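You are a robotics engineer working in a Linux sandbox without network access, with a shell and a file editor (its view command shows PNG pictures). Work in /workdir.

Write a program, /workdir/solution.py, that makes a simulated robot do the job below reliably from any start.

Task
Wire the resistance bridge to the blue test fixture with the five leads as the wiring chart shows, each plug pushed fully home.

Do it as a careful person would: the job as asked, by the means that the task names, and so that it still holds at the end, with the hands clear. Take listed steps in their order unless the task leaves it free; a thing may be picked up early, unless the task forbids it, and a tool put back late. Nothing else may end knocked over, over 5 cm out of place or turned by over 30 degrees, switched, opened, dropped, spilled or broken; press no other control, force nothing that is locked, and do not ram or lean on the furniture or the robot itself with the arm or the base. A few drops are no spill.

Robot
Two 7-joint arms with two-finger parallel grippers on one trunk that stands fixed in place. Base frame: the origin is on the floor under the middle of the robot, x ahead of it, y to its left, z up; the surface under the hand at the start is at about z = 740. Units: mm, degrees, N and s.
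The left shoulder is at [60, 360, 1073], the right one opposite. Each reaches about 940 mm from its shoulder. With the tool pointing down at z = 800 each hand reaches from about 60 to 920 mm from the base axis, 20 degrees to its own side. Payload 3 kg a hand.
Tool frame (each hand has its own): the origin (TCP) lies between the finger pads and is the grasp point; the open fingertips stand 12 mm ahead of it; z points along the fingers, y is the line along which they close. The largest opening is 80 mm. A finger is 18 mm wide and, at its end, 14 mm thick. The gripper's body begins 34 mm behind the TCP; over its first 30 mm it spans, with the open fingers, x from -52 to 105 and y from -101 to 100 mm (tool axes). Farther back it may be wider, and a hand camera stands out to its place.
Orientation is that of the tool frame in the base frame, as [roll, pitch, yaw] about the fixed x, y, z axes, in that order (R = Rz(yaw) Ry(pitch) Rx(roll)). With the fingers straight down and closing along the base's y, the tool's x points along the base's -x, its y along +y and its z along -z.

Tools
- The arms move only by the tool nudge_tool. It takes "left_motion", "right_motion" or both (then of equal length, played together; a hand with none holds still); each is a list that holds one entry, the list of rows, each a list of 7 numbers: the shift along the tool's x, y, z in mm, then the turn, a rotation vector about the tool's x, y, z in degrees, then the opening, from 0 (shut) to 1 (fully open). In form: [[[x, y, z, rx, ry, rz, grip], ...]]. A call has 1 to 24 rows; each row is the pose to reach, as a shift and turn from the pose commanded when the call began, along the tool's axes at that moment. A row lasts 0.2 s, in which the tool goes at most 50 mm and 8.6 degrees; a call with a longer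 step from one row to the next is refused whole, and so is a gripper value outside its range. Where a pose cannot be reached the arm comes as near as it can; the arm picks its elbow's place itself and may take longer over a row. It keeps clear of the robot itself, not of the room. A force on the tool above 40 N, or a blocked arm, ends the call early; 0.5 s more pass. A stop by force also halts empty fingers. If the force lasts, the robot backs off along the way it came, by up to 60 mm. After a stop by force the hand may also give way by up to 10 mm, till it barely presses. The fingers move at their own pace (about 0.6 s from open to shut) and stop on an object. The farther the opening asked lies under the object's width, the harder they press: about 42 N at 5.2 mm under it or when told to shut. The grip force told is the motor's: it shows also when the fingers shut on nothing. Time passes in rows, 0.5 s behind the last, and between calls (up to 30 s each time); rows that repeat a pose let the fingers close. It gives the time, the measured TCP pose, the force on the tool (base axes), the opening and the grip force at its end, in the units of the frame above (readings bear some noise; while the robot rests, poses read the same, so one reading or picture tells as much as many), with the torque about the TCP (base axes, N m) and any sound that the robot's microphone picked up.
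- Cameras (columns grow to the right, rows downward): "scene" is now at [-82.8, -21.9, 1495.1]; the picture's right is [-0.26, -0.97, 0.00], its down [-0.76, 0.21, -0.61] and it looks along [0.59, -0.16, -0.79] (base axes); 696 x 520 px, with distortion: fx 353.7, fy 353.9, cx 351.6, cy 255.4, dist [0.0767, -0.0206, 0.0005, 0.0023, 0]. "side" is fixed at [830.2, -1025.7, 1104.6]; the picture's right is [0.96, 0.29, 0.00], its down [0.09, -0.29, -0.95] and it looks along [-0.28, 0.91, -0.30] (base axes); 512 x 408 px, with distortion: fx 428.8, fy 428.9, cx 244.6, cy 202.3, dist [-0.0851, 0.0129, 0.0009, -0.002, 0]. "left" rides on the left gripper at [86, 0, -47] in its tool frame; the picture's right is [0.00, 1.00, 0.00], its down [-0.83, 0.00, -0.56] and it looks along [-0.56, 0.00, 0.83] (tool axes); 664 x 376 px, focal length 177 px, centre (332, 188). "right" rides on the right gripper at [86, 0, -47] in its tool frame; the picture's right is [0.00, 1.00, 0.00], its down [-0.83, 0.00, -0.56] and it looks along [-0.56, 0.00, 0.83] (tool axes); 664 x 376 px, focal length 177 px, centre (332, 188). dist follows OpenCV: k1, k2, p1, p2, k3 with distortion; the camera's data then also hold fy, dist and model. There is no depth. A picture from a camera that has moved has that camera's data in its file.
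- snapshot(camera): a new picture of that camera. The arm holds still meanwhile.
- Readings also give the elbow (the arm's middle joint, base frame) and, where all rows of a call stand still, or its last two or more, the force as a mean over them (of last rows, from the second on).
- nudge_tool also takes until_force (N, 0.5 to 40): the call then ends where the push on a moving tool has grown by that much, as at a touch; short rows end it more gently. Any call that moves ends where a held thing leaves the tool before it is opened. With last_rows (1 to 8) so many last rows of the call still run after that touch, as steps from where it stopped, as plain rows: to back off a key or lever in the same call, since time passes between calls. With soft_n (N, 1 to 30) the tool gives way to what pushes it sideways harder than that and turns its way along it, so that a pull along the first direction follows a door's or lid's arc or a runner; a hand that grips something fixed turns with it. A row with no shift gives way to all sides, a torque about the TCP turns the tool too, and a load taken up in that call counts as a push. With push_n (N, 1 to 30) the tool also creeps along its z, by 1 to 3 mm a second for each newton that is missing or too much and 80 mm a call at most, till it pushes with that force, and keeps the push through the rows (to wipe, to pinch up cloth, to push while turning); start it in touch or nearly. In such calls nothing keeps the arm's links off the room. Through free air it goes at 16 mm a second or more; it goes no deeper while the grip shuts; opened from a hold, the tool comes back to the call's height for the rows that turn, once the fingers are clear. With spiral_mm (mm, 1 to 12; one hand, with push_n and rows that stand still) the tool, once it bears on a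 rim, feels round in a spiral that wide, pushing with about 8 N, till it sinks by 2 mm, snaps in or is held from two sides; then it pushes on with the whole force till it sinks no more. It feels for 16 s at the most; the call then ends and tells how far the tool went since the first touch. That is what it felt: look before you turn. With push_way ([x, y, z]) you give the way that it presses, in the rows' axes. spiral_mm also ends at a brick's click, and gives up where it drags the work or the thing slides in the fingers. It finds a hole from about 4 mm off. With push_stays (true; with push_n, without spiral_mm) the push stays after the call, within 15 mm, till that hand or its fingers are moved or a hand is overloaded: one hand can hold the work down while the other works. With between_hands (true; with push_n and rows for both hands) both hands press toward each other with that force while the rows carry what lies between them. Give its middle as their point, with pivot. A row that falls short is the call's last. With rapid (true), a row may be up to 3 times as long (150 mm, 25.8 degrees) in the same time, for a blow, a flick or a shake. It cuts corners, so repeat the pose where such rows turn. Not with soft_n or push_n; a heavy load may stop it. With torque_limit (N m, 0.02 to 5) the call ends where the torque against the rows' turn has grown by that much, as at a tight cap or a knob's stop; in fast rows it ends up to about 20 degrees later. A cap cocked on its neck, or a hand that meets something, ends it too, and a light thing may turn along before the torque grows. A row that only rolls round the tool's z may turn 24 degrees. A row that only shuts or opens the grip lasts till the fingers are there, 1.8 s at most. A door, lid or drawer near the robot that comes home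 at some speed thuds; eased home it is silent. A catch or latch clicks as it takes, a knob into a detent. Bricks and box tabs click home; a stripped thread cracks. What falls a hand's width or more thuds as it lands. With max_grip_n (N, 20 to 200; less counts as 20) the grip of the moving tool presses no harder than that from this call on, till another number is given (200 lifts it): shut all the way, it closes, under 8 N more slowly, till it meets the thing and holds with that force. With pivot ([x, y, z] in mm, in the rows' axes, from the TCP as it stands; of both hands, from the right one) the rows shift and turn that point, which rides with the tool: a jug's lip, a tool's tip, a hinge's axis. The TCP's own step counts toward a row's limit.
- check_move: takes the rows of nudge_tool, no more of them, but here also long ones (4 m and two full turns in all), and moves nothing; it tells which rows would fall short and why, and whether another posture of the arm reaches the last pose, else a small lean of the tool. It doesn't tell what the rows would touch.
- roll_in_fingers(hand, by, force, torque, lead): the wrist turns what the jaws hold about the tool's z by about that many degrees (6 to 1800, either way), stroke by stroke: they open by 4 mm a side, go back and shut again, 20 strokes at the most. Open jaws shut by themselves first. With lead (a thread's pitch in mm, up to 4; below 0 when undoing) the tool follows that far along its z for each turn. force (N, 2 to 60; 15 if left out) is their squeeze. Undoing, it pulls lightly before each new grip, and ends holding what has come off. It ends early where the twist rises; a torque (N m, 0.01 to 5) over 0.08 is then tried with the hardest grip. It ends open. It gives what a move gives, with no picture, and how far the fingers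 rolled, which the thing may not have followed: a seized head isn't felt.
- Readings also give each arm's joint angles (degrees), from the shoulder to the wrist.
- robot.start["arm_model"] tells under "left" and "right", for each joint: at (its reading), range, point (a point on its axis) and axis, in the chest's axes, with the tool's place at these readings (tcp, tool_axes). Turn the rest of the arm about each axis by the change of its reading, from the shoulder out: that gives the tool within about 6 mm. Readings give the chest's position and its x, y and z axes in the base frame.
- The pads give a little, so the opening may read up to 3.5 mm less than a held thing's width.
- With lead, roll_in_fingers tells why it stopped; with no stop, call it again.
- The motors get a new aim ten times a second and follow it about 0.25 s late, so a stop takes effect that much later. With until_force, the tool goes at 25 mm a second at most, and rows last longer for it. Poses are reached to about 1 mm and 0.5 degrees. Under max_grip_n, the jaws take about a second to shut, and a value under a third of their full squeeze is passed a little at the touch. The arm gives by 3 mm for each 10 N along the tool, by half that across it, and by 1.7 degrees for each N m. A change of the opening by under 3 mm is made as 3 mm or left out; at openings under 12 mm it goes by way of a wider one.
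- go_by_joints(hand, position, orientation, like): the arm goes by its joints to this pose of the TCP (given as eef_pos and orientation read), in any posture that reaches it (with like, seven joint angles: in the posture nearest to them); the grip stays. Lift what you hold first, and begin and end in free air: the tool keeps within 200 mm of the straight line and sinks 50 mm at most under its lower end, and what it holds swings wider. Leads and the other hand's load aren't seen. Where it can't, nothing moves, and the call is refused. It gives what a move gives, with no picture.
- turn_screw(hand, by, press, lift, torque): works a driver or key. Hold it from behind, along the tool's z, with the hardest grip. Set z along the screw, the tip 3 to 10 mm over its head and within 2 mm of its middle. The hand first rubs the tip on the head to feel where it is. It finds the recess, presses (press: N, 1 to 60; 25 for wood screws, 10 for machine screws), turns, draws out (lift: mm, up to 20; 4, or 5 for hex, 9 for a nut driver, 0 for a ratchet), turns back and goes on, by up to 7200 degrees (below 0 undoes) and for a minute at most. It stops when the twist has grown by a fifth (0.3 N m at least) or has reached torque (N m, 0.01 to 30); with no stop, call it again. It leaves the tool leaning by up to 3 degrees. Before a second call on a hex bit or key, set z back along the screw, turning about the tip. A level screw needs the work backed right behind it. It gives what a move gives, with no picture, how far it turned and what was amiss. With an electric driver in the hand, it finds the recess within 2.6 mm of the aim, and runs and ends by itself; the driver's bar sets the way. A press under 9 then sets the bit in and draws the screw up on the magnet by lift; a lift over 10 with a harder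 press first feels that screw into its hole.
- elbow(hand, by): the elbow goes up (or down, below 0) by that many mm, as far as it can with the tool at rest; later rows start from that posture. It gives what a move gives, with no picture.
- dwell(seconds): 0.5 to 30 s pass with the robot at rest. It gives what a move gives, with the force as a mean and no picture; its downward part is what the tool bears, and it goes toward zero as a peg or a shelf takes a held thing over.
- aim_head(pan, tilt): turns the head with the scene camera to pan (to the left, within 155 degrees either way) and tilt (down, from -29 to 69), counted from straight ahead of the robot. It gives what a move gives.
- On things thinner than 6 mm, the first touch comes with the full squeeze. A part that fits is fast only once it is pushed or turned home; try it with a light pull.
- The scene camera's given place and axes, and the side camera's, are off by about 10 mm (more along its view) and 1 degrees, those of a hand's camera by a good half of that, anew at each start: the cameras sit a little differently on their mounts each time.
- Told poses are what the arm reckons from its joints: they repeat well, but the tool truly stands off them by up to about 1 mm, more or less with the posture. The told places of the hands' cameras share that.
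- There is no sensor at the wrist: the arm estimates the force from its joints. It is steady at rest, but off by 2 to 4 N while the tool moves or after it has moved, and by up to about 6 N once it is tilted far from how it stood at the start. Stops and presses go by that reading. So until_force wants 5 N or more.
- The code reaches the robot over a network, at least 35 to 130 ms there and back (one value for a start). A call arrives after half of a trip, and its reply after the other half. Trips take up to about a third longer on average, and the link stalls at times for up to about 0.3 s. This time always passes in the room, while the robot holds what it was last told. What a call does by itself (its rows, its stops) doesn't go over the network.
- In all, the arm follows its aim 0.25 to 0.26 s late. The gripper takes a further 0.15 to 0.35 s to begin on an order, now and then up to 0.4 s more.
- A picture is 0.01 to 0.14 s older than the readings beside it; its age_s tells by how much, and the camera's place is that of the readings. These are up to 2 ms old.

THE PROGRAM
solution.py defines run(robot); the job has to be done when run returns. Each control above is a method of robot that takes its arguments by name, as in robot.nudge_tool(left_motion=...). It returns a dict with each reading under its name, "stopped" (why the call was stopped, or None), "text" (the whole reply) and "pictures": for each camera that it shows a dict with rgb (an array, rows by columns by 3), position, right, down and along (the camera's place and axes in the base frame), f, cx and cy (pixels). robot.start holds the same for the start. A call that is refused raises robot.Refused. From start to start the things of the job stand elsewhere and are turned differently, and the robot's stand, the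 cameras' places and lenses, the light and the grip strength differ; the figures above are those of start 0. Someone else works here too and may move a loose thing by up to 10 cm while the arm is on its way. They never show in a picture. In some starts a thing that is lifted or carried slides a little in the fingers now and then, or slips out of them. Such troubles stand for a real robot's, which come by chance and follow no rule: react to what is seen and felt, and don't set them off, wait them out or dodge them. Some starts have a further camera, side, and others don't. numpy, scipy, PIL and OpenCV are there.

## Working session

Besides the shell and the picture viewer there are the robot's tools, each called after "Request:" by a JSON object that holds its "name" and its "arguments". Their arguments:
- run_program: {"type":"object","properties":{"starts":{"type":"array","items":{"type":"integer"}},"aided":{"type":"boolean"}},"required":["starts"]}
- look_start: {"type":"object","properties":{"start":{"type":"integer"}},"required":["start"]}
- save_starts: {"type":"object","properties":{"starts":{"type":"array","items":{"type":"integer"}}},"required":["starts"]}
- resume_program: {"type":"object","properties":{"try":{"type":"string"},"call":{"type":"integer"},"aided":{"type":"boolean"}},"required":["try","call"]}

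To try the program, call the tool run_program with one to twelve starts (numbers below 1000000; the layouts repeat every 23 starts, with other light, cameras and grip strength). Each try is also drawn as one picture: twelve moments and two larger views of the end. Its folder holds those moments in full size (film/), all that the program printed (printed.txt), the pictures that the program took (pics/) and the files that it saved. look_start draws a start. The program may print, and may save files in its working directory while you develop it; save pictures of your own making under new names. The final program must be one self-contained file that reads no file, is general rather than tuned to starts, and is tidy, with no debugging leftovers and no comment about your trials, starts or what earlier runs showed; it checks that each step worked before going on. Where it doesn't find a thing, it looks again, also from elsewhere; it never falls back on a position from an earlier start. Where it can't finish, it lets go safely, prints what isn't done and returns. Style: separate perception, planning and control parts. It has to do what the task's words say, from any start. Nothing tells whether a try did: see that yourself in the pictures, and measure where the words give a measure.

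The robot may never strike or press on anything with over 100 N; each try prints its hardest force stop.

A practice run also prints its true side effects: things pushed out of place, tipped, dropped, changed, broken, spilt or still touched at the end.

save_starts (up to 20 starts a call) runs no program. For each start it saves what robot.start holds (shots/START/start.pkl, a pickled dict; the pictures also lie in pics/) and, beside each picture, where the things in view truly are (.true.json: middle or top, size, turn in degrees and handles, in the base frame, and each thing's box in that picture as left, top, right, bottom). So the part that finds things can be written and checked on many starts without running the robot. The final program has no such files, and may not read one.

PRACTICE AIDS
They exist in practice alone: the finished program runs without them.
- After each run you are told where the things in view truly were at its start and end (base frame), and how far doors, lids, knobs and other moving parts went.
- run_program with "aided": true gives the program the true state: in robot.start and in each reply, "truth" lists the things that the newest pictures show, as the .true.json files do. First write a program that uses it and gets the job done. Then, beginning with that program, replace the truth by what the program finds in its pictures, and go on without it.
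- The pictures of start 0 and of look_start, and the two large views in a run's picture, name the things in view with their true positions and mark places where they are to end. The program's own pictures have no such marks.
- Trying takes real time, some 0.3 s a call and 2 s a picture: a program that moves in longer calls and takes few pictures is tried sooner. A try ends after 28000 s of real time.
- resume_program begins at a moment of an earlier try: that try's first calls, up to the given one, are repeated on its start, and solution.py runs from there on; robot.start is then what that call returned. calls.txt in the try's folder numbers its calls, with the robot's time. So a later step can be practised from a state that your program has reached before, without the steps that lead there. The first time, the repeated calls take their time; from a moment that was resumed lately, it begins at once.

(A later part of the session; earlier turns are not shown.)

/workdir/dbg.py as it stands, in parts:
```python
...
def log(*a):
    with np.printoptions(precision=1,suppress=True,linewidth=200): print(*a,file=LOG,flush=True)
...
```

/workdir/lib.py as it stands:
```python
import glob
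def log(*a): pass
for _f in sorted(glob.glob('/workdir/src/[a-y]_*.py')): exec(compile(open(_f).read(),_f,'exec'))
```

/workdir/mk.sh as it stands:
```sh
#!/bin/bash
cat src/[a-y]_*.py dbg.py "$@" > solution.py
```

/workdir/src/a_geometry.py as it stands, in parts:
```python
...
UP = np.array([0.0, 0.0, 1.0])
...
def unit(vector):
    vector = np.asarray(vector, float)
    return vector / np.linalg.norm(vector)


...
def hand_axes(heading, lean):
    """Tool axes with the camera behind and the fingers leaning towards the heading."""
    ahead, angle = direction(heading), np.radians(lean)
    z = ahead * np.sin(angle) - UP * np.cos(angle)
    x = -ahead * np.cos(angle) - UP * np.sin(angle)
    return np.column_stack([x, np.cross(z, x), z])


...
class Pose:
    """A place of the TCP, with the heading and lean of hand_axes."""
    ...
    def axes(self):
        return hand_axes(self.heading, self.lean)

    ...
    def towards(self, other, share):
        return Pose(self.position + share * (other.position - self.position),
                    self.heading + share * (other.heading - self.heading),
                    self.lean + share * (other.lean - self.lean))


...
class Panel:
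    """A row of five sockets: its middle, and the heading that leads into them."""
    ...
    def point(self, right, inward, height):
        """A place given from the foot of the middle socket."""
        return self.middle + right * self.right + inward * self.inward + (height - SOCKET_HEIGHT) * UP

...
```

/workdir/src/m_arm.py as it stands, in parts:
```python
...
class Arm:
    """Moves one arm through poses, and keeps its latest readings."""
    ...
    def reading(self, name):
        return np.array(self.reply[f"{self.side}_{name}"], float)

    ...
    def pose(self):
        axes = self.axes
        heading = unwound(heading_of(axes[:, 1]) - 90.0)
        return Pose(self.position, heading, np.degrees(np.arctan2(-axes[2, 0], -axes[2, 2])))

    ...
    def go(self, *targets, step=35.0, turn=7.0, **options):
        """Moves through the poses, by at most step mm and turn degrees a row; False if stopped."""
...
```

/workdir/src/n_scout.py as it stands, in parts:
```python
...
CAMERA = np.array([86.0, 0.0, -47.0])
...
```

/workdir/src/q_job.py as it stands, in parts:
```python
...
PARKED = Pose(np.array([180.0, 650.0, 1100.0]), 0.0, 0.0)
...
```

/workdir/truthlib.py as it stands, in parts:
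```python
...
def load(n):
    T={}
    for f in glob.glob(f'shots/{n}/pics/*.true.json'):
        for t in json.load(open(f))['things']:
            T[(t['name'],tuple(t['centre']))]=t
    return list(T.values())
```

View /workdir/runs/012_start47/film.png

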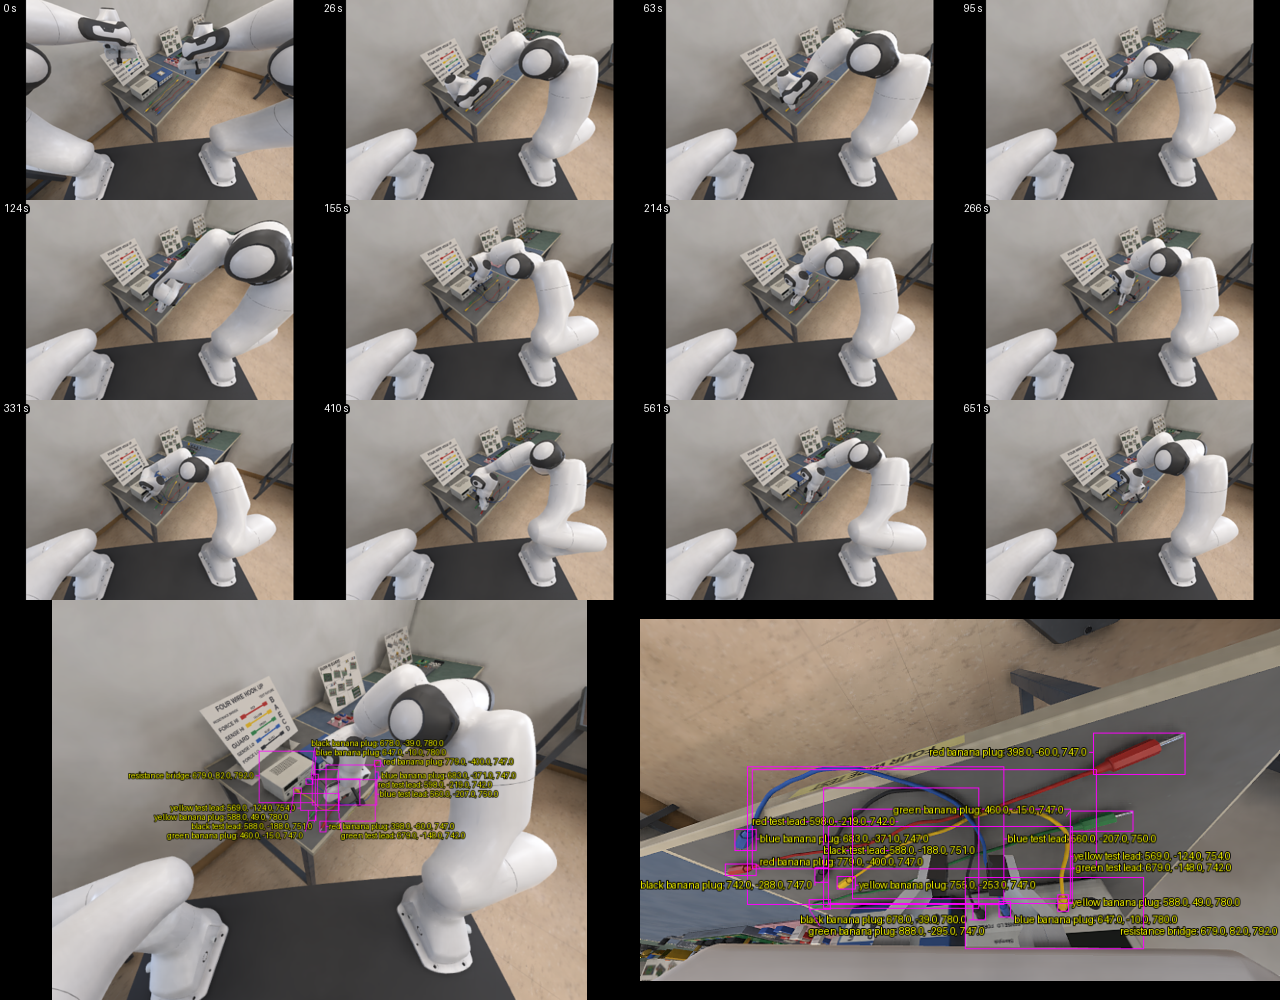

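```bash
cd /workdir && sed -n 95,165p runs/012_start47/calls.txt | tr '\n' ';'; echo; head -c 2500 runs/012_start50/log.txt; cat kin.py
```

```text
95 143.1 s nudge_tool;96 144.1 s nudge_tool;97 145.9 s nudge_tool;98 147.5 s nudge_tool;99 148.4 s nudge_tool;100 148.5 s snapshot;101 149.4 s nudge_tool;102 149.4 s snapshot;103 150.3 s nudge_tool;104 150.3 s snapshot;105 151.2 s nudge_tool;106 151.2 s snapshot;107 152.1 s nudge_tool;108 152.2 s snapshot;109 154.8 s nudge_tool;110 155.6 s nudge_tool;111 156.4 s nudge_tool;112 157.2 s nudge_tool;113 158.6 s nudge_tool;114 159.4 s nudge_tool;115 160.2 s nudge_tool;116 160.2 s snapshot;117 161.4 s nudge_tool;118 161.4 s snapshot;119 162.3 s nudge_tool;120 162.3 s snapshot;121 163.2 s nudge_tool;122 163.2 s snapshot;123 164.1 s nudge_tool;124 164.1 s snapshot;125 167.7 s nudge_tool;126 168.5 s nudge_tool;127 169.3 s nudge_tool;128 170.1 s nudge_tool;129 173.1 s nudge_tool;130 176.7 s nudge_tool;131 177.8 s nudge_tool;132 179.8 s nudge_tool;133 181.4 s nudge_tool;134 181.5 s snapshot;135 182.4 s nudge_tool;136 182.5 s snapshot;137 183.3 s nudge_tool;138 183.4 s snapshot;139 184.2 s nudge_tool;140 184.3 s snapshot;141 185.1 s nudge_tool;142 185.2 s snapshot;143 188.0 s nudge_tool;144 188.8 s nudge_tool;145 189.6 s nudge_tool;146 190.4 s nudge_tool;147 191.8 s nudge_tool;148 192.7 s nudge_tool;149 193.5 s nudge_tool;150 193.6 s snapshot;151 194.5 s nudge_tool;152 194.6 s snapshot;153 195.4 s nudge_tool;154 195.5 s snapshot;155 196.3 s nudge_tool;156 196.4 s snapshot;157 197.2 s nudge_tool;158 197.3 s snapshot;159 200.0 s nudge_tool;160 201.2 s nudge_tool;161 202.2 s nudge_tool;162 203.2 s nudge_tool;163 204.6 s nudge_tool;164 205.4 s nudge_tool;165 206.4 s nudge_tool;
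mount [ 0.2 -0.2 -0.5] [-3.5 -4.8  3. ] [(array([555.6,  98.9, 779.6]), 45.0), (array([727.3, -80.5, 779.6]), 36.6)]
#p12 c25 the black lead to socket 5 of the bridge t=31
   insert 0.0 beh 10 hd 138 lean 26 op 25 [-141.6 -151.7] None
    down [-0.4  0.1  0.8] [ 2.3 -0.3  4. ] stopped in row 10 (right hand): the force on the tool changed by as much as was asked; the commanded pose now lies on the row's line, as far along as the tool got
    took 11.6 [-0.4  0.1  0.8]
    follow 0 0.68 [0. 0.] 0.0
    enter 0.0 8.2 [ 0.   4.  -2.7] 11.6 False
      push 8.2 -0.6 False
      push 9.1 4.3 False
      push 10.5 5.0 False
      push 11.5 6.1 False
      push 12.1 8.9 False
      push 12.8 10.3 False
      push 13.3 13.3 False
      push 14.3 15.9 False
      push 16.4 14.2 True
#p14 c50 the blue lead to socket 4 of the bridge t=72
   insert 0.3 beh 10 hd 136 lean 26 op 20 [-105.6 -229.6] None
    down [ 0.  -0.4  0.7] [1.9 0.4 4. ] stopped in row 10 (right hand): the force on the tool changed by as much as was asked; the commanded pose now lies on the row's line, as far along as the tool got
    took 11.6 [ 0.  -0.3  0.7]
    follow 0 0.81 [-0.  0.] 0.0
    enter 0.0 12.7 [ 0.  -1.2  2.1] 11.6 False
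      push 12.7 3.8 False
      push 13.1 6.9 False
      push 13.7 8.3 False
      push 15.5 8.9 False
      push 17.3 8.0 True
#p16 c74 the green lead to socket 3 of the bridge t=108
   plug (array([-91.7, -54.6]), 132, '0.70')
   shift 4.9 beh -20 hd 147 lean -35 op 17 [-111.6  -53.5] (array([-103.9, -143.7]), 154)
   MISHAP the place is out of reach
#p21 c90 the green lead to socket 3 of the bridge t=120
   plug (array([-91.1, -54.6]), 132, '0.68')
   shift 5.1 beh -20 hd 147 lean -46 op 17 [-111.1  -53.6] (array([ -95.8, -143.9]), 155)
   MISHAP the place is out of reach
#p26 c106 the green lead to socket 3 of the bridge t=132
   plug (array([-91.1, -54.8]), 132, '0.64')
   shift 5.6 beh 10 hd 162 lean -46 op 33 [-81.1 -55.4] (array([ -75.5, -134. ]), 152)
   MISHAP the place is out of reach
#p31 c122 the green lead to socket 3 of the bridge t=143
   plug (array([-91. , -54.6]), 132, '0.61')
   shift 6.0 beh -20 hd -18 lean 12 op 23 [-111.   -53.5] (array([ -95.8, -143.9]), -24)
   MISHAP the place is out of reach
#p36 c138 the green lead to socket 3 of the bridge t=155
   plug (array([-90.2, -53.6]), 132, '0.65')
   shift 6.0 beh 2 hd 162 lean -35 op 33 [-88.2 -53.7] (array([ -75.1, -136.4]), 153)
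   MISHAP the place is out of reach
#p41 c154 the green lead toimport numpy as np,pickle
from scipy.spatial.transform import Rotation as Rot
from base import *
class Kin:
    def __init__(s,start,h):
        m=start['arm_model'][h]; c=np.array(start['chest position'])
        s.at=np.array(m['at']);s.rng=np.array(m['range']);s.pt=np.array(m['point'])+c;s.ax=np.array(m['axis']);s.ax/=np.linalg.norm(s.ax,axis=1)[:,None]
        s.tcp=np.array(m['tcp'])+c;s.R=np.array(m['tool_axes']).T
    def fk(s,q):
        R=np.eye(3);t=np.zeros(3);P=[];A=[]
        Rs=Rot.from_rotvec(s.ax*np.radians(q-s.at)[:,None]).as_matrix()
        for k in range(7):
            P.append(R@s.pt[k]+t);A.append(R@s.ax[k])
            t=t+R@(s.pt[k]-Rs[k]@s.pt[k]);R=R@Rs[k]
        return R@s.tcp+t,R@s.R,np.array(P),np.array(A)
    def ik(s,p,R,q0,margin=3,it=80):
        q=np.array(q0,float);mid=s.rng.mean(1);half=(s.rng[:,1]-s.rng[:,0])/2
        for i in range(it):
            x,Rx,P,A=s.fk(q)
            e=np.r_[(p-x)/300,Rot.from_matrix(R@Rx.T).as_rotvec()]
            J=np.vstack([np.cross(A,x-P).T/300,A.T])
            Ji=J.T@np.linalg.inv(J@J.T+1e-3*np.eye(6))
            g=-((q-mid)/half)**7*.3*(i<it-15)
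            dq=np.degrees(Ji@e+(np.eye(7)-Ji@J)@g)
            q=np.clip(q+dq*min(1,15/np.abs(dq).max()),s.rng[:,0]+margin,s.rng[:,1]-margin)
        return q,np.linalg.norm(e[:3])*300,np.degrees(np.linalg.norm(e[3:])),P
if __name__=='__main__':
    from truthlib import load
    U=head(-45);V=head(45)
    np.set_printoptions(precision=0,suppress=True,linewidth=150)
    for n in (0,6,14,22):
        st=pickle.load(open(f'shots/{n}/start.pkl','rb'))
        b=[t for t in load(n) if t['name']=='resistance bridge'][0]['centre']
        o=np.array([*b[:2],740.])-75*V
        for h,q0,cases in (('right',[20,20,0,120,0,40,-190],[(-84,-20,50,0),(84,-20,50,0),(170,-20,50,12),(336,-20,50,12),(336,-20,50,-12),(470,-100,15,-90),(350,-240,15,-90)]),
                           ('right',[20,20,0,120,0,40,110],[(-84,-20,50,0),(84,-20,50,0),(-160,-100,15,90),(-40,-240,15,90),(-160,-240,15,90)]),
                           ('left',[40,20,0,100,0,70,-60],[(-84,-20,50,0),(84,-20,50,0),(170,-20,50,0),(-160,-100,15,90),(-40,-240,15,90),(-160,-240,15,90)])):
            K=Kin(st,h)
            for u,v,z,hd in cases:
                q,ep,er,P=K.ik(o+u*U+v*V+z*EZ,oriA(45+hd,38),q0)
                print(n,h,(u,v,z,hd),q,'err %.0f %.0f'%(ep,er),'elbow',P[3])
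```

```bash
cd /workdir && cat > e8.py <<'EOF'
def run(robot):
    arm=Arm(robot,'right'); arm.opening=24
    log(robot.start['text'][:1500])
    p=arm.pose; log(p)
    m=robot.start.get('arm_model'); log(m and m['right'])
    fr=Panel(np.array([626.7,27.8,781.7]),45.0)
    t=Pose(fr.point(-100,-110,185)-hand_axes(135,-10)@CAMERA,135,-10)
    arm.go(t); log(t); log(arm.reply['text'][:1500])
EOF
./mk.sh e8.py
```

```text
(no output)
```

Request:
{"name": "resume_program", "arguments": {"try": "012_start47", "call": 98}}

```text
start 47: the program ran to its end; ended at 148 s after 1 calls; force stops 0; side effects: none; picture: runs/013_start47/film.png
truly, at the start (base frame, mm): blue test lead middle [568.0, -229.0, 742.0]; blue banana plug middle [402.0, -34.0, 746.0], turned 41.0 degrees; blue banana plug middle [735.0, -424.0, 746.0], turned 41.0 degrees; red test lead middle [606.0, -206.0, 742.0]; red banana plug middle [435.0, -15.0, 746.0], turned 42.0 degrees; red banana plug middle [777.0, -397.0, 746.0], turned 42.0 degrees; black test lead middle [632.0, -170.0, 742.0]; black banana plug middle [451.0, 12.0, 746.0], turned 45.0 degrees; black banana plug middle [812.0, -352.0, 746.0], turned 45.0 degrees; yellow test lead middle [624.0, -107.0, 742.0]; yellow banana plug middle [437.0, 69.0, 746.0], turned 47.0 degrees; yellow banana plug middle [811.0, -283.0, 746.0], turned 47.0 degrees; green test lead middle [702.0, -132.0, 742.0]; green banana plug middle [510.0, 38.0, 746.0], turned 49.0 degrees; green banana plug middle [894.0, -302.0, 746.0], turned 49.0 degrees; resistance bridge middle [679.0, 82.0, 792.0], turned -45.0 degrees
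truly, at the end (base frame, mm): blue test lead middle [560.0, -206.0, 750.0]; blue banana plug middle [647.0, -10.0, 780.0], turned -45.0 degrees; blue banana plug middle [683.0, -371.0, 747.0], turned 68.0 degrees; red test lead middle [603.0, -214.0, 742.0]; red banana plug middle [438.0, -18.0, 746.0], turned 36.0 degrees; red banana plug middle [779.0, -400.0, 747.0], turned 41.0 degrees; black test lead middle [587.0, -184.0, 751.0]; black banana plug middle [678.0, -39.0, 780.0], turned -45.0 degrees; black banana plug middle [742.0, -287.0, 747.0], turned 76.0 degrees; yellow test lead middle [625.0, -106.0, 742.0]; yellow banana plug middle [443.0, 74.0, 746.0], turned 45.0 degrees; yellow banana plug middle [811.0, -283.0, 747.0], turned 46.0 degrees; green test lead middle [702.0, -132.0, 742.0]; green banana plug middle [510.0, 38.0, 746.0], turned 49.0 degrees; green banana plug middle [894.0, -302.0, 746.0], turned 49.0 degrees; resistance bridge middle [679.0, 82.0, 792.0], turned -45.0 degrees
```

```bash
cd /workdir && cat runs/013_start47/log.txt
```

```text
time_s: 147.5
left_eef_pos: [179.7, 649.8, 1099.5]
left_orientation: [-180.0, 0.0, -180.0]
left_ft_force: [1.6, -0.6, 0.1]
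left_moment: [0.07, 0.11, 0.09]
left_width: 79.9
left_gripper_force: 0.0
left_joint angles: [-21.3, -57.2, -36.9, 152.1, -30.8, 80.6, -37.9]
left_elbow: [-172.0, 323.0, 1300.0]
right_eef_pos: [630.6, -26.9, 863.7]
right_orientation: [-180.0, 26.1, -134.8]
right_ft_force: [-0.5, 1.0, -0.4]
right_moment: [-0.13, -0.08, 0.01]
right_width: 23.5
right_gripper_force: 0.0
right_joint angles: [11.7, 49.3, 26.9, 77.6, 158.2, -32.5, -183.7]
right_elbow: [334.1, -265.0, 1222.8]
right joints allow a turn about the tool's z of: [300.0, -30.0]
chest position: [0.1, 0.1, 1073.0]
chest axes: [[1.0, 0.0, -0.0001], [0.0, 1.0, 0.0], [0.0001, 0.0, 1.0]]
head pan, tilt: [-6.1, 48.9]
Pose(position=array([630.6, -26.9, 863.7]), heading=np.float64(45.19999999999999), lean=np.float64(26.100000000000005))
{'at': [3.76, -12.78, 4.66, 134.76, 1.18, 57.91, 7.67], 'range': [[-164.0, 164.0], [-99.0, 99.0], [-164.0, 164.0], [6.0, 174.0], [-164.0, 164.0], [-33.0, 179.0], [-209.0, 119.0]], 'point': [[60.0, -360.0, 0.0], [60.0, -360.0, 0.0], [-9.8, -364.6, 308.2], [69.8, -352.6, 326.4], [435.6, -301.7, 192.8], [435.6, -301.7, 192.8], [523.0, -290.0, 85.9]], 'axis': [[0.0, 0.0, 1.0], [-0.0656, 0.9978, 0.0], [-0.2208, -0.0145, 0.9752], [-0.1444, 0.9894, -0.018], [0.8404, 0.113, -0.5301], [-0.1336, 0.991, -0.0005], [0.0015, -0.0003, -1.0]], 'slides': [False, False, False, False, False, False, False], 'tcp': [523.1, -290.0, -14.1], 'tool_axes': [[-1.0, -0.0001, -0.0015], [-0.0001, 1.0, -0.0003], [0.0015, -0.0003, -1.0]]}
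Pose(position=array([424.1,  74.8, 865.5]), heading=135, lean=-10)
time_s: 148.4
left_eef_pos: [179.5, 649.9, 1099.5]
left_orientation: [-180.0, 0.0, -180.0]
left_ft_force: [0.4, -0.7, -0.3]
left_moment: [0.09, -0.03, 0.07]
left_width: 79.9
left_gripper_force: 0.1
left_joint angles: [-21.3, -57.2, -36.9, 152.1, -30.8, 80.6, -37.8]
left_elbow: [-172.0, 323.0, 1300.0]
right_eef_pos: [626.8, -26.2, 864.2]
right_orientation: [-179.6, 25.8, -133.7]
right_ft_force: [-1.2, -0.3, 1.2]
right_moment: [-0.11, 0.03, -0.03]
right_width: 23.5
right_gripper_force: 0.1
right_joint angles: [13.8, 48.4, 23.1, 77.6, 163.7, -32.4, -188.4]
right_elbow: [331.1, -260.0, 1226.2]
right hand out of reach, approached as far as the arm can: row 1 (row 1: joint 5, 6 at its end (1 is at the shoulder); short by 13.0 mm and 6.0 degrees)
right joints allow a turn about the tool's z of: [300.0, -20.0]
chest position: [-0.1, 0.2, 1073.0]
chest axes: [[1.0, 0.0, 0.0001], [0.0, 1.0, -0.0001], [-0.0001, 0.0001, 1.0]]
head pan, tilt: [-6.1, 48.9]
```

```bash
cd /workdir && cat > e8.py <<'EOF'
def run(robot):
    arm=Arm(robot,'right'); arm.opening=24
    Arm(robot,'left').go(PARKED)
    fr=Panel(np.array([626.7,27.8,781.7]),45.0)
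    def P(u,v,z,h,l): return Pose(fr.point(u,v,z),h,l)
    def show(tag,t=None):
        log(tag,arm.reading('joint angles'),'elbow',arm.reading('elbow'),'' if t is None else 'err %.1f'%np.linalg.norm(arm.position-t.position),'t %.1f'%arm.reply['time_s'],[l[-70:] for l in arm.reply['text'].split('\n') if 'reach' in l])
    def slow(tag,t,n=3):
        p=arm.pose
        for k in range(n):
            q=p.towards(t,(k+1)/n); arm.go(q,step=25); show(tag,q)
    def cycle():
        slow('look',P(-110,-110,130,135,-10),1)
        slow('pick',P(-110,-200,122,130,26),1)
        slow('down',P(-110,-200,40,130,26),1)
        slow('up',P(-110,-200,122,130,26),1)
        slow('turn',P(-110,-200,122,45,26))
        slow('front',P(42,-80,122,45,26))
        slow('down',P(42,-80,50,45,26),2)
        slow('in',P(42,-50,50,45,26),1)
        slow('up',P(42,-50,122,45,26),1)
        slow('look',P(-110,-110,130,135,-10))
    cycle()
    if abs(arm.reading('joint angles')[4])>100:
        r=robot.go_by_joints(hand='right',position=[450,-150,1000],orientation=[180,0,180],like=[10,10,0,120,0,50,10]); arm.reply=r; show('joints'); log(r['text'][-300:])
    for by in (-100,-100):
        arm.reply=robot.elbow(hand='right',by=by); show('elbow'); log(arm.reply['text'][-200:])
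        cycle()
        if abs(arm.reading('joint angles')[4])>100:
            r=robot.go_by_joints(hand='right',position=[450,-150,1000],orientation=[180,0,180],like=[10,10,0,120,0,50,10]); arm.reply=r; show('joints')
EOF
./mk.sh e8.py
```

```text
(no output)
```

Request:
{"name": "run_program", "arguments": {"starts": [47], "aided": true}}

```text
start 47: the program ran to its end; ended at 88 s after 55 calls; force stops 0; side effects: none; picture: runs/014_start47/film.png
truly, at the start (base frame, mm): blue test lead middle [568.0, -229.0, 742.0]; blue banana plug middle [402.0, -34.0, 746.0], turned 41.0 degrees; blue banana plug middle [735.0, -424.0, 746.0], turned 41.0 degrees; red test lead middle [606.0, -206.0, 742.0]; red banana plug middle [435.0, -15.0, 746.0], turned 42.0 degrees; red banana plug middle [777.0, -397.0, 746.0], turned 42.0 degrees; black test lead middle [632.0, -170.0, 742.0]; black banana plug middle [451.0, 12.0, 746.0], turned 45.0 degrees; black banana plug middle [812.0, -352.0, 746.0], turned 45.0 degrees; yellow test lead middle [624.0, -107.0, 742.0]; yellow banana plug middle [437.0, 69.0, 746.0], turned 47.0 degrees; yellow banana plug middle [811.0, -283.0, 746.0], turned 47.0 degrees; green test lead middle [702.0, -132.0, 742.0]; green banana plug middle [510.0, 38.0, 746.0], turned 49.0 degrees; green banana plug middle [894.0, -302.0, 746.0], turned 49.0 degrees; resistance bridge middle [679.0, 82.0, 792.0], turned -45.0 degrees
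truly, at the end (base frame, mm): blue test lead middle [568.0, -229.0, 742.0]; blue banana plug middle [402.0, -34.0, 746.0], turned 41.0 degrees; blue banana plug middle [735.0, -424.0, 746.0], turned 41.0 degrees; red test lead middle [606.0, -206.0, 742.0]; red banana plug middle [435.0, -15.0, 746.0], turned 42.0 degrees; red banana plug middle [777.0, -397.0, 746.0], turned 42.0 degrees; black test lead middle [632.0, -170.0, 742.0]; black banana plug middle [451.0, 12.0, 746.0], turned 45.0 degrees; black banana plug middle [812.0, -352.0, 746.0], turned 45.0 degrees; yellow test lead middle [624.0, -107.0, 742.0]; yellow banana plug middle [437.0, 69.0, 746.0], turned 47.0 degrees; yellow banana plug middle [811.0, -283.0, 746.0], turned 47.0 degrees; green test lead middle [702.0, -132.0, 742.0]; green banana plug middle [510.0, 38.0, 746.0], turned 49.0 degrees; green banana plug middle [894.0, -302.0, 746.0], turned 49.0 degrees; resistance bridge middle [679.0, 82.0, 792.0], turned -45.0 degrees
```

```bash
cd /workdir && cat runs/014_start47/log.txt
```

```text
look [ 24.9  21.8  20.2 122.8 -27.5  39.8 -69.7] elbow [ 220.1 -255.  1338.2] err 0.8 t 9.0 []
pick [  -8.8   15.6   45.9  140.7   27.6   32.8 -117.9] elbow [ 207.9 -322.9 1362. ] err 1.8 t 10.8 []
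down [  -3.2   30.9   38.5  138.4   20.    21.9 -117.2] elbow [ 280.  -321.1 1311. ] err 1.2 t 12.2 []
up [  -8.2   15.8   45.2  140.4   27.1   33.2 -117. ] elbow [ 209.  -321.8 1360.9] err 0.5 t 13.6 []
turn [  -8.6   13.3   49.7  146.1   46.5   18.1 -106.1] elbow [ 193.3 -316.  1368. ] err 0.6 t 15.2 []
turn [ -4.4  14.8  52.7 148.1  62.9  -0.1 -91.1] elbow [ 193.1 -303.9 1365.9] err 0.8 t 16.8 []
turn [ -3.6  24.   59.7 145.2  76.  -22.8 -76.4] elbow [ 231.  -299.1 1345.1] err 0.7 t 18.4 []
front [   2.2   26.4   47.7  130.   101.2  -18.4 -109.4] elbow [ 248.  -291.9 1330.9] err 1.2 t 19.7 []
front [  -7.3   39.9   54.1  114.7  110.7  -27.4 -132.4] elbow [ 306. -324. 1285.] err 1.9 t 20.9 []
front [  -6.7   48.7   51.4   96.3  123.6  -32.8 -155.9] elbow [ 336.8 -328.1 1242.9] err 1.1 t 22.1 []
down [  -4.    50.4   47.4   97.2  120.   -28.9 -152. ] elbow [ 342.9 -319.  1231. ] err 1.2 t 23.1 []
down [   0.2   51.8   42.    97.9  116.4  -25.  -146.6] elbow [ 346.1 -304.1 1220. ] err 0.8 t 24.1 []
in [   0.1   59.2   46.6   87.9  116.2  -31.  -152.2] elbow [ 360.  -299.8 1185.9] err 1.3 t 25.1 []
up [   3.4   49.5   39.6   84.5  140.4  -32.8 -170.2] elbow [ 338.  -290.9 1230.1] err 0.6 t 26.2 []
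look [  10.7   46.5   26.    81.8  163.8  -32.4 -192.3] elbow [ 328.9 -272.  1237. ] err 44.1 t 27.3 ['6 at its end (1 is at the shoulder); short by 12.0 mm and 8.0 degrees)']
look [  10.6   46.5   26.4   81.7  163.3  -33.  -193. ] elbow [ 328.9 -272.9 1237.1] err 97.2 t 28.1 [' 6 at its end (1 is at the shoulder); short by 9.0 mm and 6.0 degrees)']
look [  10.2   46.3   26.8   82.1  163.3  -33.  -193.3] elbow [ 327.9 -274.1 1238.1] err 150.4 t 28.9 [' 6 at its end (1 is at the shoulder); short by 9.0 mm and 6.0 degrees)']
joints [ 18.6 -12.8   9.6 144.    2.9  48.3  26.1] elbow [  63.9 -344.1 1398.9]  t 34.9 []
t: [-0.3, -0.01, 0.08]
right_width: 23.8
right_gripper_force: 0.1
right_joint angles: [18.6, -12.8, 9.6, 144.0, 2.9, 48.3, 26.1]
right_elbow: [63.9, -344.1, 1398.9]
chest position: [-0.1, 0.1, 1073.0]
chest axes: [[1.0, 0.0, 0.0001], [0.0, 1.0, 0.0], [-0.0001, 0.0, 1.0]]
head pan, tilt: [-6.1, 48.9]
elbow [-50.2 -47.4  73.1 140.2  49.8  67.4  -8.8] elbow [ -17.9 -142.9 1304.1]  t 37.3 []
.1, 140.2, 49.8, 67.4, -8.8]
right_elbow: [-17.9, -142.9, 1304.1]
chest position: [0.0, 0.3, 1073.0]
chest axes: [[1.0, 0.0, 0.0], [0.0, 1.0, -0.0001], [0.0, 0.0001, 1.0]]
head pan, tilt: [-6.1, 48.9]
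look [ -79.1  -35.9  124.   122.5   30.2   41.1 -108.8] elbow [  85. -129. 1302.] err 1.1 t 41.9 []
pick [ -95.5  -17.1  133.   137.2   56.9   48.  -137.1] elbow [ 134.  -220.1 1358. ] err 0.5 t 43.7 []
down [-101.9  -31.4  141.2  133.1   71.9   48.  -149. ] elbow [ 156.  -156.1 1309.1] err 1.2 t 45.1 []
up [ -95.2  -17.3  132.8  137.1   56.7   48.1 -136.8] elbow [ 134.  -219.  1358.2] err 0.7 t 46.5 []
turn [ -89.3  -14.2  131.   142.7   71.1   34.3 -120.4] elbow [ 121.  -230.  1365.8] err 1.2 t 48.1 []
turn [ -85.7  -13.9  134.3  144.6   88.9   19.1 -106.4] elbow [ 109.  -224.1 1366. ] err 1.2 t 49.5 []
turn [-82.2 -17.4 137.2 142.6 100.9   5.7 -86. ] elbow [  95.1 -201.  1356.2] err 1.3 t 51.1 []
front [-87.2 -23.7 133.3 137.2  91.5  14.1 -80.9] elbow [ 111.  -177.8 1340.1] err 1.3 t 52.3 []
front [-94.3 -30.2 132.5 129.5  87.4  20.8 -79.3] elbow [ 135.9 -158.  1318.2] err 0.4 t 53.5 []
front [-101.7  -37.   132.5  120.5   83.7   26.8  -77.4] elbow [ 167.  -142.9 1292.1] err 0.9 t 54.7 []
down [-104.3  -41.9  135.8  118.2   91.2   26.7  -82.7] elbow [ 179.  -127.  1268.8] err 1.0 t 55.6 []
down [-107.3  -45.9  139.1  115.9   96.3   26.9  -87.1] elbow [ 192.  -118.2 1247.9] err 1.0 t 56.6 []
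in [-107.7  -49.7  138.6  110.3   91.9   27.9  -80.1] elbow [ 197.  -109.1 1230. ] err 0.3 t 57.6 []
up [-102.8  -41.2  132.4  115.    81.7   29.5  -72.9] elbow [ 175.  -130.1 1274.1] err 0.4 t 59.0 []
look [-99.2 -38.2 129.7 115.7  60.9  42.7 -83.3] elbow [ 161.2 -135.9 1289. ] err 1.0 t 60.6 []
look [-91.2 -37.1 127.1 117.   44.6  46.9 -96.5] elbow [ 131.  -131.1 1295. ] err 0.3 t 62.2 []
look [ -79.5  -35.3  124.6  122.8   29.2   40.2 -107.5] elbow [  87.  -130.9 1304. ] err 0.9 t 63.8 []
elbow [ -64.2  -62.   104.5  119.3   61.6   58.7 -126. ] elbow [   6.1  -65.  1203. ]  t 65.2 []
.3, 61.6, 58.7, -126.0]
right_elbow: [6.1, -65.0, 1203.0]
chest position: [-0.2, 0.3, 1073.0]
chest axes: [[1.0, 0.0, 0.0002], [0.0, 1.0, -0.0002], [-0.0002, 0.0002, 1.0]]
head pan, tilt: [-6.1, 48.9]
look [ -64.3  -61.8  104.5  119.5   61.5   58.6 -126.2] elbow [   7.   -66.  1203.9] err 1.2 t 66.0 []
pick [ -70.7  -39.9  105.3  135.    75.1   69.  -145.6] elbow [  62.1 -126.2 1301. ] err 1.3 t 67.8 []
down [ -81.   -48.1  118.7  132.    85.3   66.9 -152.5] elbow [  90.   -90.  1253.9] err 1.5 t 69.2 []
up [ -70.7  -39.3  105.6  135.1   74.5   67.9 -145. ] elbow [  63.  -129.  1303.1] err 0.6 t 70.6 []
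turn [ -62.8  -39.2  102.4  141.4   87.7   58.2 -125.4] elbow [  33.8 -132.9 1307.2] err 0.7 t 72.2 []
turn [ -54.9  -40.3  102.1  145.5  100.4   45.  -103.5] elbow [   0.9 -135.9 1303.1] err 0.3 t 73.8 []
turn [-50.9 -43.1 105.6 145.4 104.7  31.6 -74.4] elbow [ -24.9 -130.1 1289. ] err 0.8 t 75.4 []
front [-62.9 -47.1 107.7 138.5 102.1  36.8 -76.9] elbow [  17.1 -103.  1270. ] err 1.2 t 76.6 []
front [-74.9 -51.4 110.1 129.9  99.8  41.7 -77.8] elbow [  66.1  -84.1 1248. ] err 0.5 t 77.8 []
front [-85.9 -55.5 112.  120.5  97.4  46.3 -76.7] elbow [ 116.3  -76.9 1225.9] err 0.4 t 79.0 []
down [-88.6 -58.6 116.  118.9 102.4  45.2 -79.6] elbow [ 127.1  -70.  1206.8] err 0.4 t 80.0 []
down [-90.6 -62.4 119.5 116.9 107.1  43.9 -81.8] elbow [ 134.9  -62.2 1182.9] err 0.5 t 81.0 []
in [-93.  -64.6 119.9 111.3 104.8  44.8 -78.1] elbow [ 147.1  -61.1 1171. ] err 0.5 t 82.0 []
up [-88.3 -58.5 112.8 115.   96.5  47.  -73.2] elbow [ 127.  -72. 1211.] err 0.8 t 83.2 []
look [-85.6 -56.1 110.5 114.3  79.5  59.4 -89.5] elbow [ 116.   -77.1 1226. ] err 1.3 t 84.8 []
look [ -78.1  -56.   108.9  114.6   65.7   62.  -106.1] elbow [  79.   -73.1 1227. ] err 0.6 t 86.4 []
look [ -65.7  -57.3  107.   119.7   56.8   55.4 -124.5] elbow [  16.9  -72.9 1224.3] err 0.7 t 88.0 []
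```

```bash
cd /workdir && cat > t20.py <<'EOF'
from lib import *
import pickle
from scipy.spatial.transform import Rotation as Rot
np.set_printoptions(precision=0,suppress=True,linewidth=200)
st=pickle.load(open('shots/1/start.pkl','rb'))
m=st['arm_model']['right']; c=np.array(st['chest position'])
at=np.array(m['at']);rng=np.array(m['range']);pt=np.array(m['point'])+c;ax=np.array(m['axis']);ax/=np.linalg.norm(ax,axis=1)[:,None]
tcp=np.array(m['tcp'])+c;R0=np.array(m['tool_axes']).T
def fk(q):
    R=np.eye(3);t=np.zeros(3);P=[];A=[]
    Rs=Rot.from_rotvec(ax*np.radians(q-at)[:,None]).as_matrix()
    for k in range(7):
        P.append(R@pt[k]+t);A.append(R@ax[k]); t=t+R@(pt[k]-Rs[k]@pt[k]);R=R@Rs[k]
    return R@tcp+t,R@R0,np.array(P),np.array(A)
def swivel(P):
    a=unit(P[4]-P[0]); up=unit(UP-a*a[2]); left=np.cross(up,a); e=P[3]-P[0]
    return np.degrees(np.arctan2(e@left,e@up))
def res(q,pose,sw):
    x,R,P,A=fk(q)
    return np.r_[(pose.position-x)/5,Rot.from_matrix(pose.axes@R.T).as_rotvec(degrees=True),swivel(P)-sw]
def track(q,p0,p1,s0,s1,n=25):
    out=[]
    for k in range(1,n+1):
        p=p0.towards(p1,k/n); s=s0+(s1-s0)*k/n
        r=least_squares(res,q,args=(p,s),max_nfev=12); q=r.x; out.append(q)
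    return np.array(out),np.abs(r.fun).max()
def sig(q):
    x,R,P,A=fk(q); J=np.vstack([np.cross(A,x-P).T/300,A.T]); return np.linalg.svd(J)[1][-1]
if __name__=='__main__':
  for org in ([626.7,27.8,780],[555,99,780],[640,171,780],[560,-42,780]):
    fr=Panel(np.array(org,float),45.0)
    def P(u,v,z,h,l): return Pose(fr.point(u,v,z),h,l)
    home=P(0,-150,200,90,-10)
    print(org)
    for sw in (35,50,65,80):
        q0=least_squares(res,[-79,-36,124,122,30,41,-70],args=(home,sw)).x
        row=[]
        for name,p in dict(pickL=P(-130,-200,15,135,26),pickL2=P(-130,-100,15,170,26),insL=P(-84,-25,48,45,26),insR=P(84,-25,48,45,26),fixL=P(170,-25,48,55,26),fixR=P(330,-25,48,35,26),turnL=P(-130,-200,122,45,26),pickR=P(330,-200,15,-45,26),pickR2=P(300,-120,15,-10,26),pickR3=P(250,-220,15,-20,26),back=P(-110,-60,15,135,-46),rake=P(-80,-60,15,225,-46),flip=P(-50,-140,15,-45,0),flipR=P(300,-100,15,135,0),chart=P(130,30,380,45,36)).items():
            Q,e=track(q0,home,p,sw,sw,12); q=Q[-1]
            mg=np.minimum(Q-rng[:,0],rng[:,1]-Q).min(0)
            row.append('%s q5 %d q6 %d m%d:%d%s'%(name,q[4],q[5],np.argmin(mg)+1,mg.min(),'!' if e>.5 else ''))
        print(' sw',sw,q0,' | '.join(row))
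EOF
python t20.py
```

```text
[626.7, 27.8, 780]
 sw 35 [-76. -36. 106. 122.  32.  57. -79.] pickL q5 83 q6 60 m3:35 | pickL2 q5 59 q6 71 m3:27 | insL q5 93 q6 25 m3:28 | insR q5 90 q6 32 m3:27 | fixL q5 85 q6 41 m3:26 | fixR q5 74 q6 39 m1:19 | turnL q5 103 q6 24 m4:29 | pickR q5 39 q6 13 m3:23 | pickR2 q5 72 q6 16 m3:22 | pickR3 q5 92 q6 11 m3:25 | back q5 -15 q6 42 m3:24 | rake q5 151 q6 29 m7:-91 | flip q5 62 q6 38 m3:31 | flipR q5 45 q6 52 m1:21 | chart q5 65 q6 49 m3:49
 sw 50 [-73. -50.  98. 121.  46.  65. -88.] pickL q5 91 q6 73 m2:41 | pickL2 q5 71 q6 81 m2:34 | insL q5 101 q6 36 m2:35 | insR q5 100 q6 43 m2:34 | fixL q5 96 q6 52 m2:32 | fixR q5 87 q6 47 m2:25 | turnL q5 106 q6 37 m4:27 | pickR q5 64 q6 23 m2:30 | pickR2 q5 86 q6 26 m2:28 | pickR3 q5 99 q6 23 m2:33 | back q5 8 q6 41 m2:30 | rake q5 149 q6 36 m7:-76 | flip q5 75 q6 50 m2:38 | flipR q5 61 q6 59 m2:26 | chart q5 78 q6 58 m2:49
 sw 65 [-71. -64.  93. 119.  58.  74. -95.] pickL q5 99 q6 85 m2:28 | pickL2 q5 82 q6 91 m2:23 | insL q5 109 q6 47 m2:23 | insR q5 108 q6 54 m2:23 | fixL q5 106 q6 62 m2:22 | fixR q5 100 q6 55 m2:16 | turnL q5 110 q6 50 m4:26 | pickR q5 79 q6 34 m2:19 | pickR2 q5 97 q6 37 m2:18 | pickR3 q5 105 q6 34 m2:22 | back q5 29 q6 45 m2:18 | rake q5 149 q6 42 m7:-62 | flip q5 85 q6 62 m2:25 | flipR q5 74 q6 67 m2:17 | chart q5 90 q6 68 m2:35
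 sw 80 [-72. -78.  87. 118.  68.  85. -99.] pickL q5 107 q6 97 m2:14 | pickL2 q5 93 q6 102 m2:11 | insL q5 116 q6 58 m2:11 | insR q5 117 q6 64 m2:11 | fixL q5 116 q6 71 m2:10 | fixR q5 111 q6 63 m2:7 | turnL q5 114 q6 62 m2:18 | pickR q5 90 q6 45 m2:7 | pickR2 q5 106 q6 47 m2:7 | pickR3 q5 111 q6 46 m2:9 | back q5 47 q6 52 m2:6 | rake q5 151 q6 49 m7:-50 | flip q5 94 q6 74 m2:12 | flipR q5 87 q6 76 m2:8 | chart q5 101 q6 78 m2:22
[555, 99, 780]
 sw 35 [-63. -36. 104. 124.  32.  58. -69.] pickL q5 89 q6 57 m3:35 | pickL2 q5 64 q6 69 m3:27 | insL q5 89 q6 21 m3:27 | insR q5 93 q6 28 m3:28 | fixL q5 91 q6 37 m3:27 | fixR q5 82 q6 34 m3:24 | turnL q5 98 q6 18 m4:31 | pickR q5 42 q6 10 m3:25 | pickR2 q5 78 q6 12 m3:23 | pickR3 q5 97 q6 8 m3:26 | back q5 -9 q6 51 m3:23 | rake q5 159 q6 20 m7:-90 | flip q5 63 q6 38 m3:31 | flipR q5 50 q6 46 m3:25 | chart q5 64 q6 43 m4:51
 sw 50 [-60. -50.  97. 123.  46.  66. -78.] pickL q5 97 q6 70 m4:40 | pickL2 q5 75 q6 80 m2:34 | insL q5 98 q6 32 m2:34 | insR q5 102 q6 39 m2:35 | fixL q5 100 q6 48 m2:34 | fixR q5 93 q6 43 m2:30 | turnL q5 102 q6 31 m4:30 | pickR q5 68 q6 22 m2:33 | pickR2 q5 90 q6 24 m2:31 | pickR3 q5 101 q6 20 m2:35 | back q5 10 q6 51 m2:28 | rake q5 152 q6 26 m7:-70 | flip q5 75 q6 50 m2:38 | flipR q5 65 q6 55 m2:31 | chart q5 77 q6 53 m2:49
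 sw 65 [-59. -64.  92. 121.  58.  76. -85.] pickL q5 104 q6 82 m2:28 | pickL2 q5 86 q6 90 m2:23 | insL q5 106 q6 43 m2:23 | insR q5 109 q6 50 m2:23 | fixL q5 109 q6 58 m2:23 | fixR q5 104 q6 53 m2:20 | turnL q5 106 q6 44 m4:29 | pickR q5 81 q6 33 m2:21 | pickR2 q5 99 q6 35 m2:20 | pickR3 q5 106 q6 33 m2:23 | back q5 28 q6 55 m2:17 | rake q5 149 q6 33 m7:-53 | flip q5 85 q6 62 m2:26 | flipR q5 78 q6 65 m2:21 | chart q5 88 q6 64 m2:35
 sw 80 [-60. -78.  86. 120.  67.  87. -89.] pickL q5 112 q6 94 m2:14 | pickL2 q5 97 q6 101 m2:11 | insL q5 113 q6 54 m2:11 | insR q5 117 q6 60 m2:11 | fixL q5 117 q6 68 m2:11 | fixR q5 114 q6 62 m2:9 | turnL q5 110 q6 57 m2:17 | pickR q5 91 q6 45 m2:9 | pickR2 q5 107 q6 46 m2:8 | pickR3 q5 111 q6 44 m2:11 | back q5 44 q6 62 m2:6 | rake q5 149 q6 39 m7:-39 | flip q5 94 q6 74 m2:12 | flipR q5 89 q6 75 m2:10 | chart q5 98 q6 74 m2:22
[640, 171, 780]
 sw 35 [-89. -43. 123.  98.  30.  66. -65.] pickL q5 80 q6 60 m3:29 | pickL2 q5 58 q6 78 m3:21 | insL q5 68 q6 25 m3:22 | insR q5 74 q6 30 m3:22 | fixL q5 75 q6 38 m3:22 | fixR q5 61 q6 38 m3:19 | turnL q5 85 q6 21 m3:40 | pickR q5 21 q6 22 m3:23 | pickR2 q5 47 q6 18 m3:21 | pickR3 q5 59 q6 10 m3:24 | back q5 -9 q6 66 m3:19 | rake q5 137 q6 12 m7:-70 | flip q5 51 q6 45 m3:26 | flipR q5 41 q6 58 m3:20 | chart q5 55 q6 48 m3:34
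 sw 50 [-82. -54. 110.  97.  44.  72. -73.] pickL q5 91 q6 71 m2:36 | pickL2 q5 72 q6 85 m2:24 | insL q5 82 q6 34 m2:27 | insR q5 87 q6 39 m2:27 | fixL q5 88 q6 47 m2:25 | fixR q5 77 q6 44 m2:18 | turnL q5 93 q6 33 m2:43 | pickR q5 48 q6 29 m2:28 | pickR2 q5 67 q6 27 m2:24 | pickR3 q5 78 q6 22 m2:31 | back q5 7 q6 66 m2:17 | rake q5 135 q6 20 m7:-54 | flip q5 66 q6 54 m2:32 | flipR q5 56 q6 64 m2:20 | chart q5 70 q6 55 m2:44
 sw 65 [-79. -66. 100.  96.  56.  81. -78.] pickL q5 100 q6 82 m2:24 | pickL2 q5 85 q6 92 m2:16 | insL q5 94 q6 43 m2:18 | insR q5 99 q6 48 m2:18 | fixL q5 100 q6 55 m2:17 | fixR q5 91 q6 50 m2:11 | turnL q5 101 q6 45 m2:29 | pickR q5 65 q6 38 m2:17 | pickR2 q5 82 q6 36 m2:15 | pickR3 q5 89 q6 33 m2:20 | back q5 23 q6 68 m2:10 | rake q5 136 q6 28 m7:-42 | flip q5 79 q6 65 m2:21 | flipR q5 71 q6 70 m2:13 | chart q5 84 q6 62 m2:33
 sw 80 [-78. -78.  91.  95.  68.  90. -82.] pickL q5 110 q6 93 m2:12 | pickL2 q5 98 q6 100 m2:8 | insL q5 105 q6 52 m2:7 | insR q5 109 q6 57 m2:8 | fixL q5 112 q6 63 m2:8 | fixR q5 104 q6 57 m2:4 | turnL q5 107 q6 58 m2:16 | pickR q5 79 q6 48 m2:6 | pickR2 q5 94 q6 45 m2:5 | pickR3 q5 98 q6 44 m2:8 | back q5 38 q6 72 m2:2 | rake q5 139 q6 35 m7:-32 | flip q5 90 q6 75 m2:10 | flipR q5 85 q6 77 m2:6 | chart q5 97 q6 70 m2:22
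[560, -42, 780]
 sw 35 [-55. -34.  86. 141.  33.  52. -84.] pickL q5 88 q6 59 m4:24 | pickL2 q5 64 q6 66 m4:31 | insL q5 109 q6 25 m3:33 | insR q5 102 q6 34 m3:32 | fixL q5 93 q6 43 m3:31 | fixR q5 85 q6 39 m1:24 | turnL q5 113 q6 24 m4:13 | pickR q5 68 q6 9 m3:24 | pickR2 q5 95 q6 16 m3:24 | pickR3 q5 115 q6 14 m3:28 | back q5 -18 q6 33 m3:29 | rake q5 158 q6 37 m7:-100 | flip q5 73 q6 35 m4:33 | flipR q5 52 q6 45 m1:25 | chart q5 70 q6 50 m4:36
 sw 50 [-57. -49.  87. 139.  47.  61. -94.] pickL q5 95 q6 72 m4:24 | pickL2 q5 74 q6 77 m7:30 | insL q5 112 q6 37 m4:35 | insR q5 108 q6 46 m4:36 | fixL q5 102 q6 54 m4:36 | fixR q5 96 q6 49 m2:32 | turnL q5 113 q6 37 m4:11 | pickR q5 84 q6 21 m2:32 | pickR2 q5 102 q6 28 m2:32 | pickR3 q5 115 q6 26 m4:32 | back q5 11 q6 32 m4:35 | rake q5 157 q6 43 m7:-84 | flip q5 83 q6 47 m4:34 | flipR q5 66 q6 54 m2:32 | chart q5 81 q6 61 m4:37
 sw 65 [ -58.  -64.   85.  138.   58.   72. -101.] pickL q5 102 q6 85 m4:24 | pickL2 q5 83 q6 89 m2:26 | insL q5 117 q6 49 m2:27 | insR q5 114 q6 57 m2:26 | fixL q5 110 q6 65 m2:25 | fixR q5 106 q6 59 m2:21 | turnL q5 115 q6 49 m4:10 | pickR q5 93 q6 32 m2:21 | pickR2 q5 109 q6 39 m2:21 | pickR3 q5 117 q6 37 m2:25 | back q5 36 q6 38 m2:22 | rake q5 157 q6 49 m7:-69 | flip q5 91 q6 60 m2:28 | flipR q5 79 q6 64 m2:21 | chart q5 91 q6 72 m2:35
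 sw 80 [ -60.  -78.   83.  137.   67.   83. -106.] pickL q5 109 q6 98 m2:17 | pickL2 q5 92 q6 101 m2:13 | insL q5 122 q6 60 m2:13 | insR q5 121 q6 68 m2:13 | fixL q5 118 q6 76 m2:13 | fixR q5 116 q6 68 m2:10 | turnL q5 118 q6 62 m4:8 | pickR q5 101 q6 44 m2:9 | pickR2 q5 115 q6 49 m2:9 | pickR3 q5 120 q6 48 m2:12 | back q5 54 q6 47 m2:9 | rake q5 159 q6 54 m7:-56 | flip q5 98 q6 73 m2:15 | flipR q5 90 q6 75 m2:10 | chart q5 100 q6 83 m2:21
```

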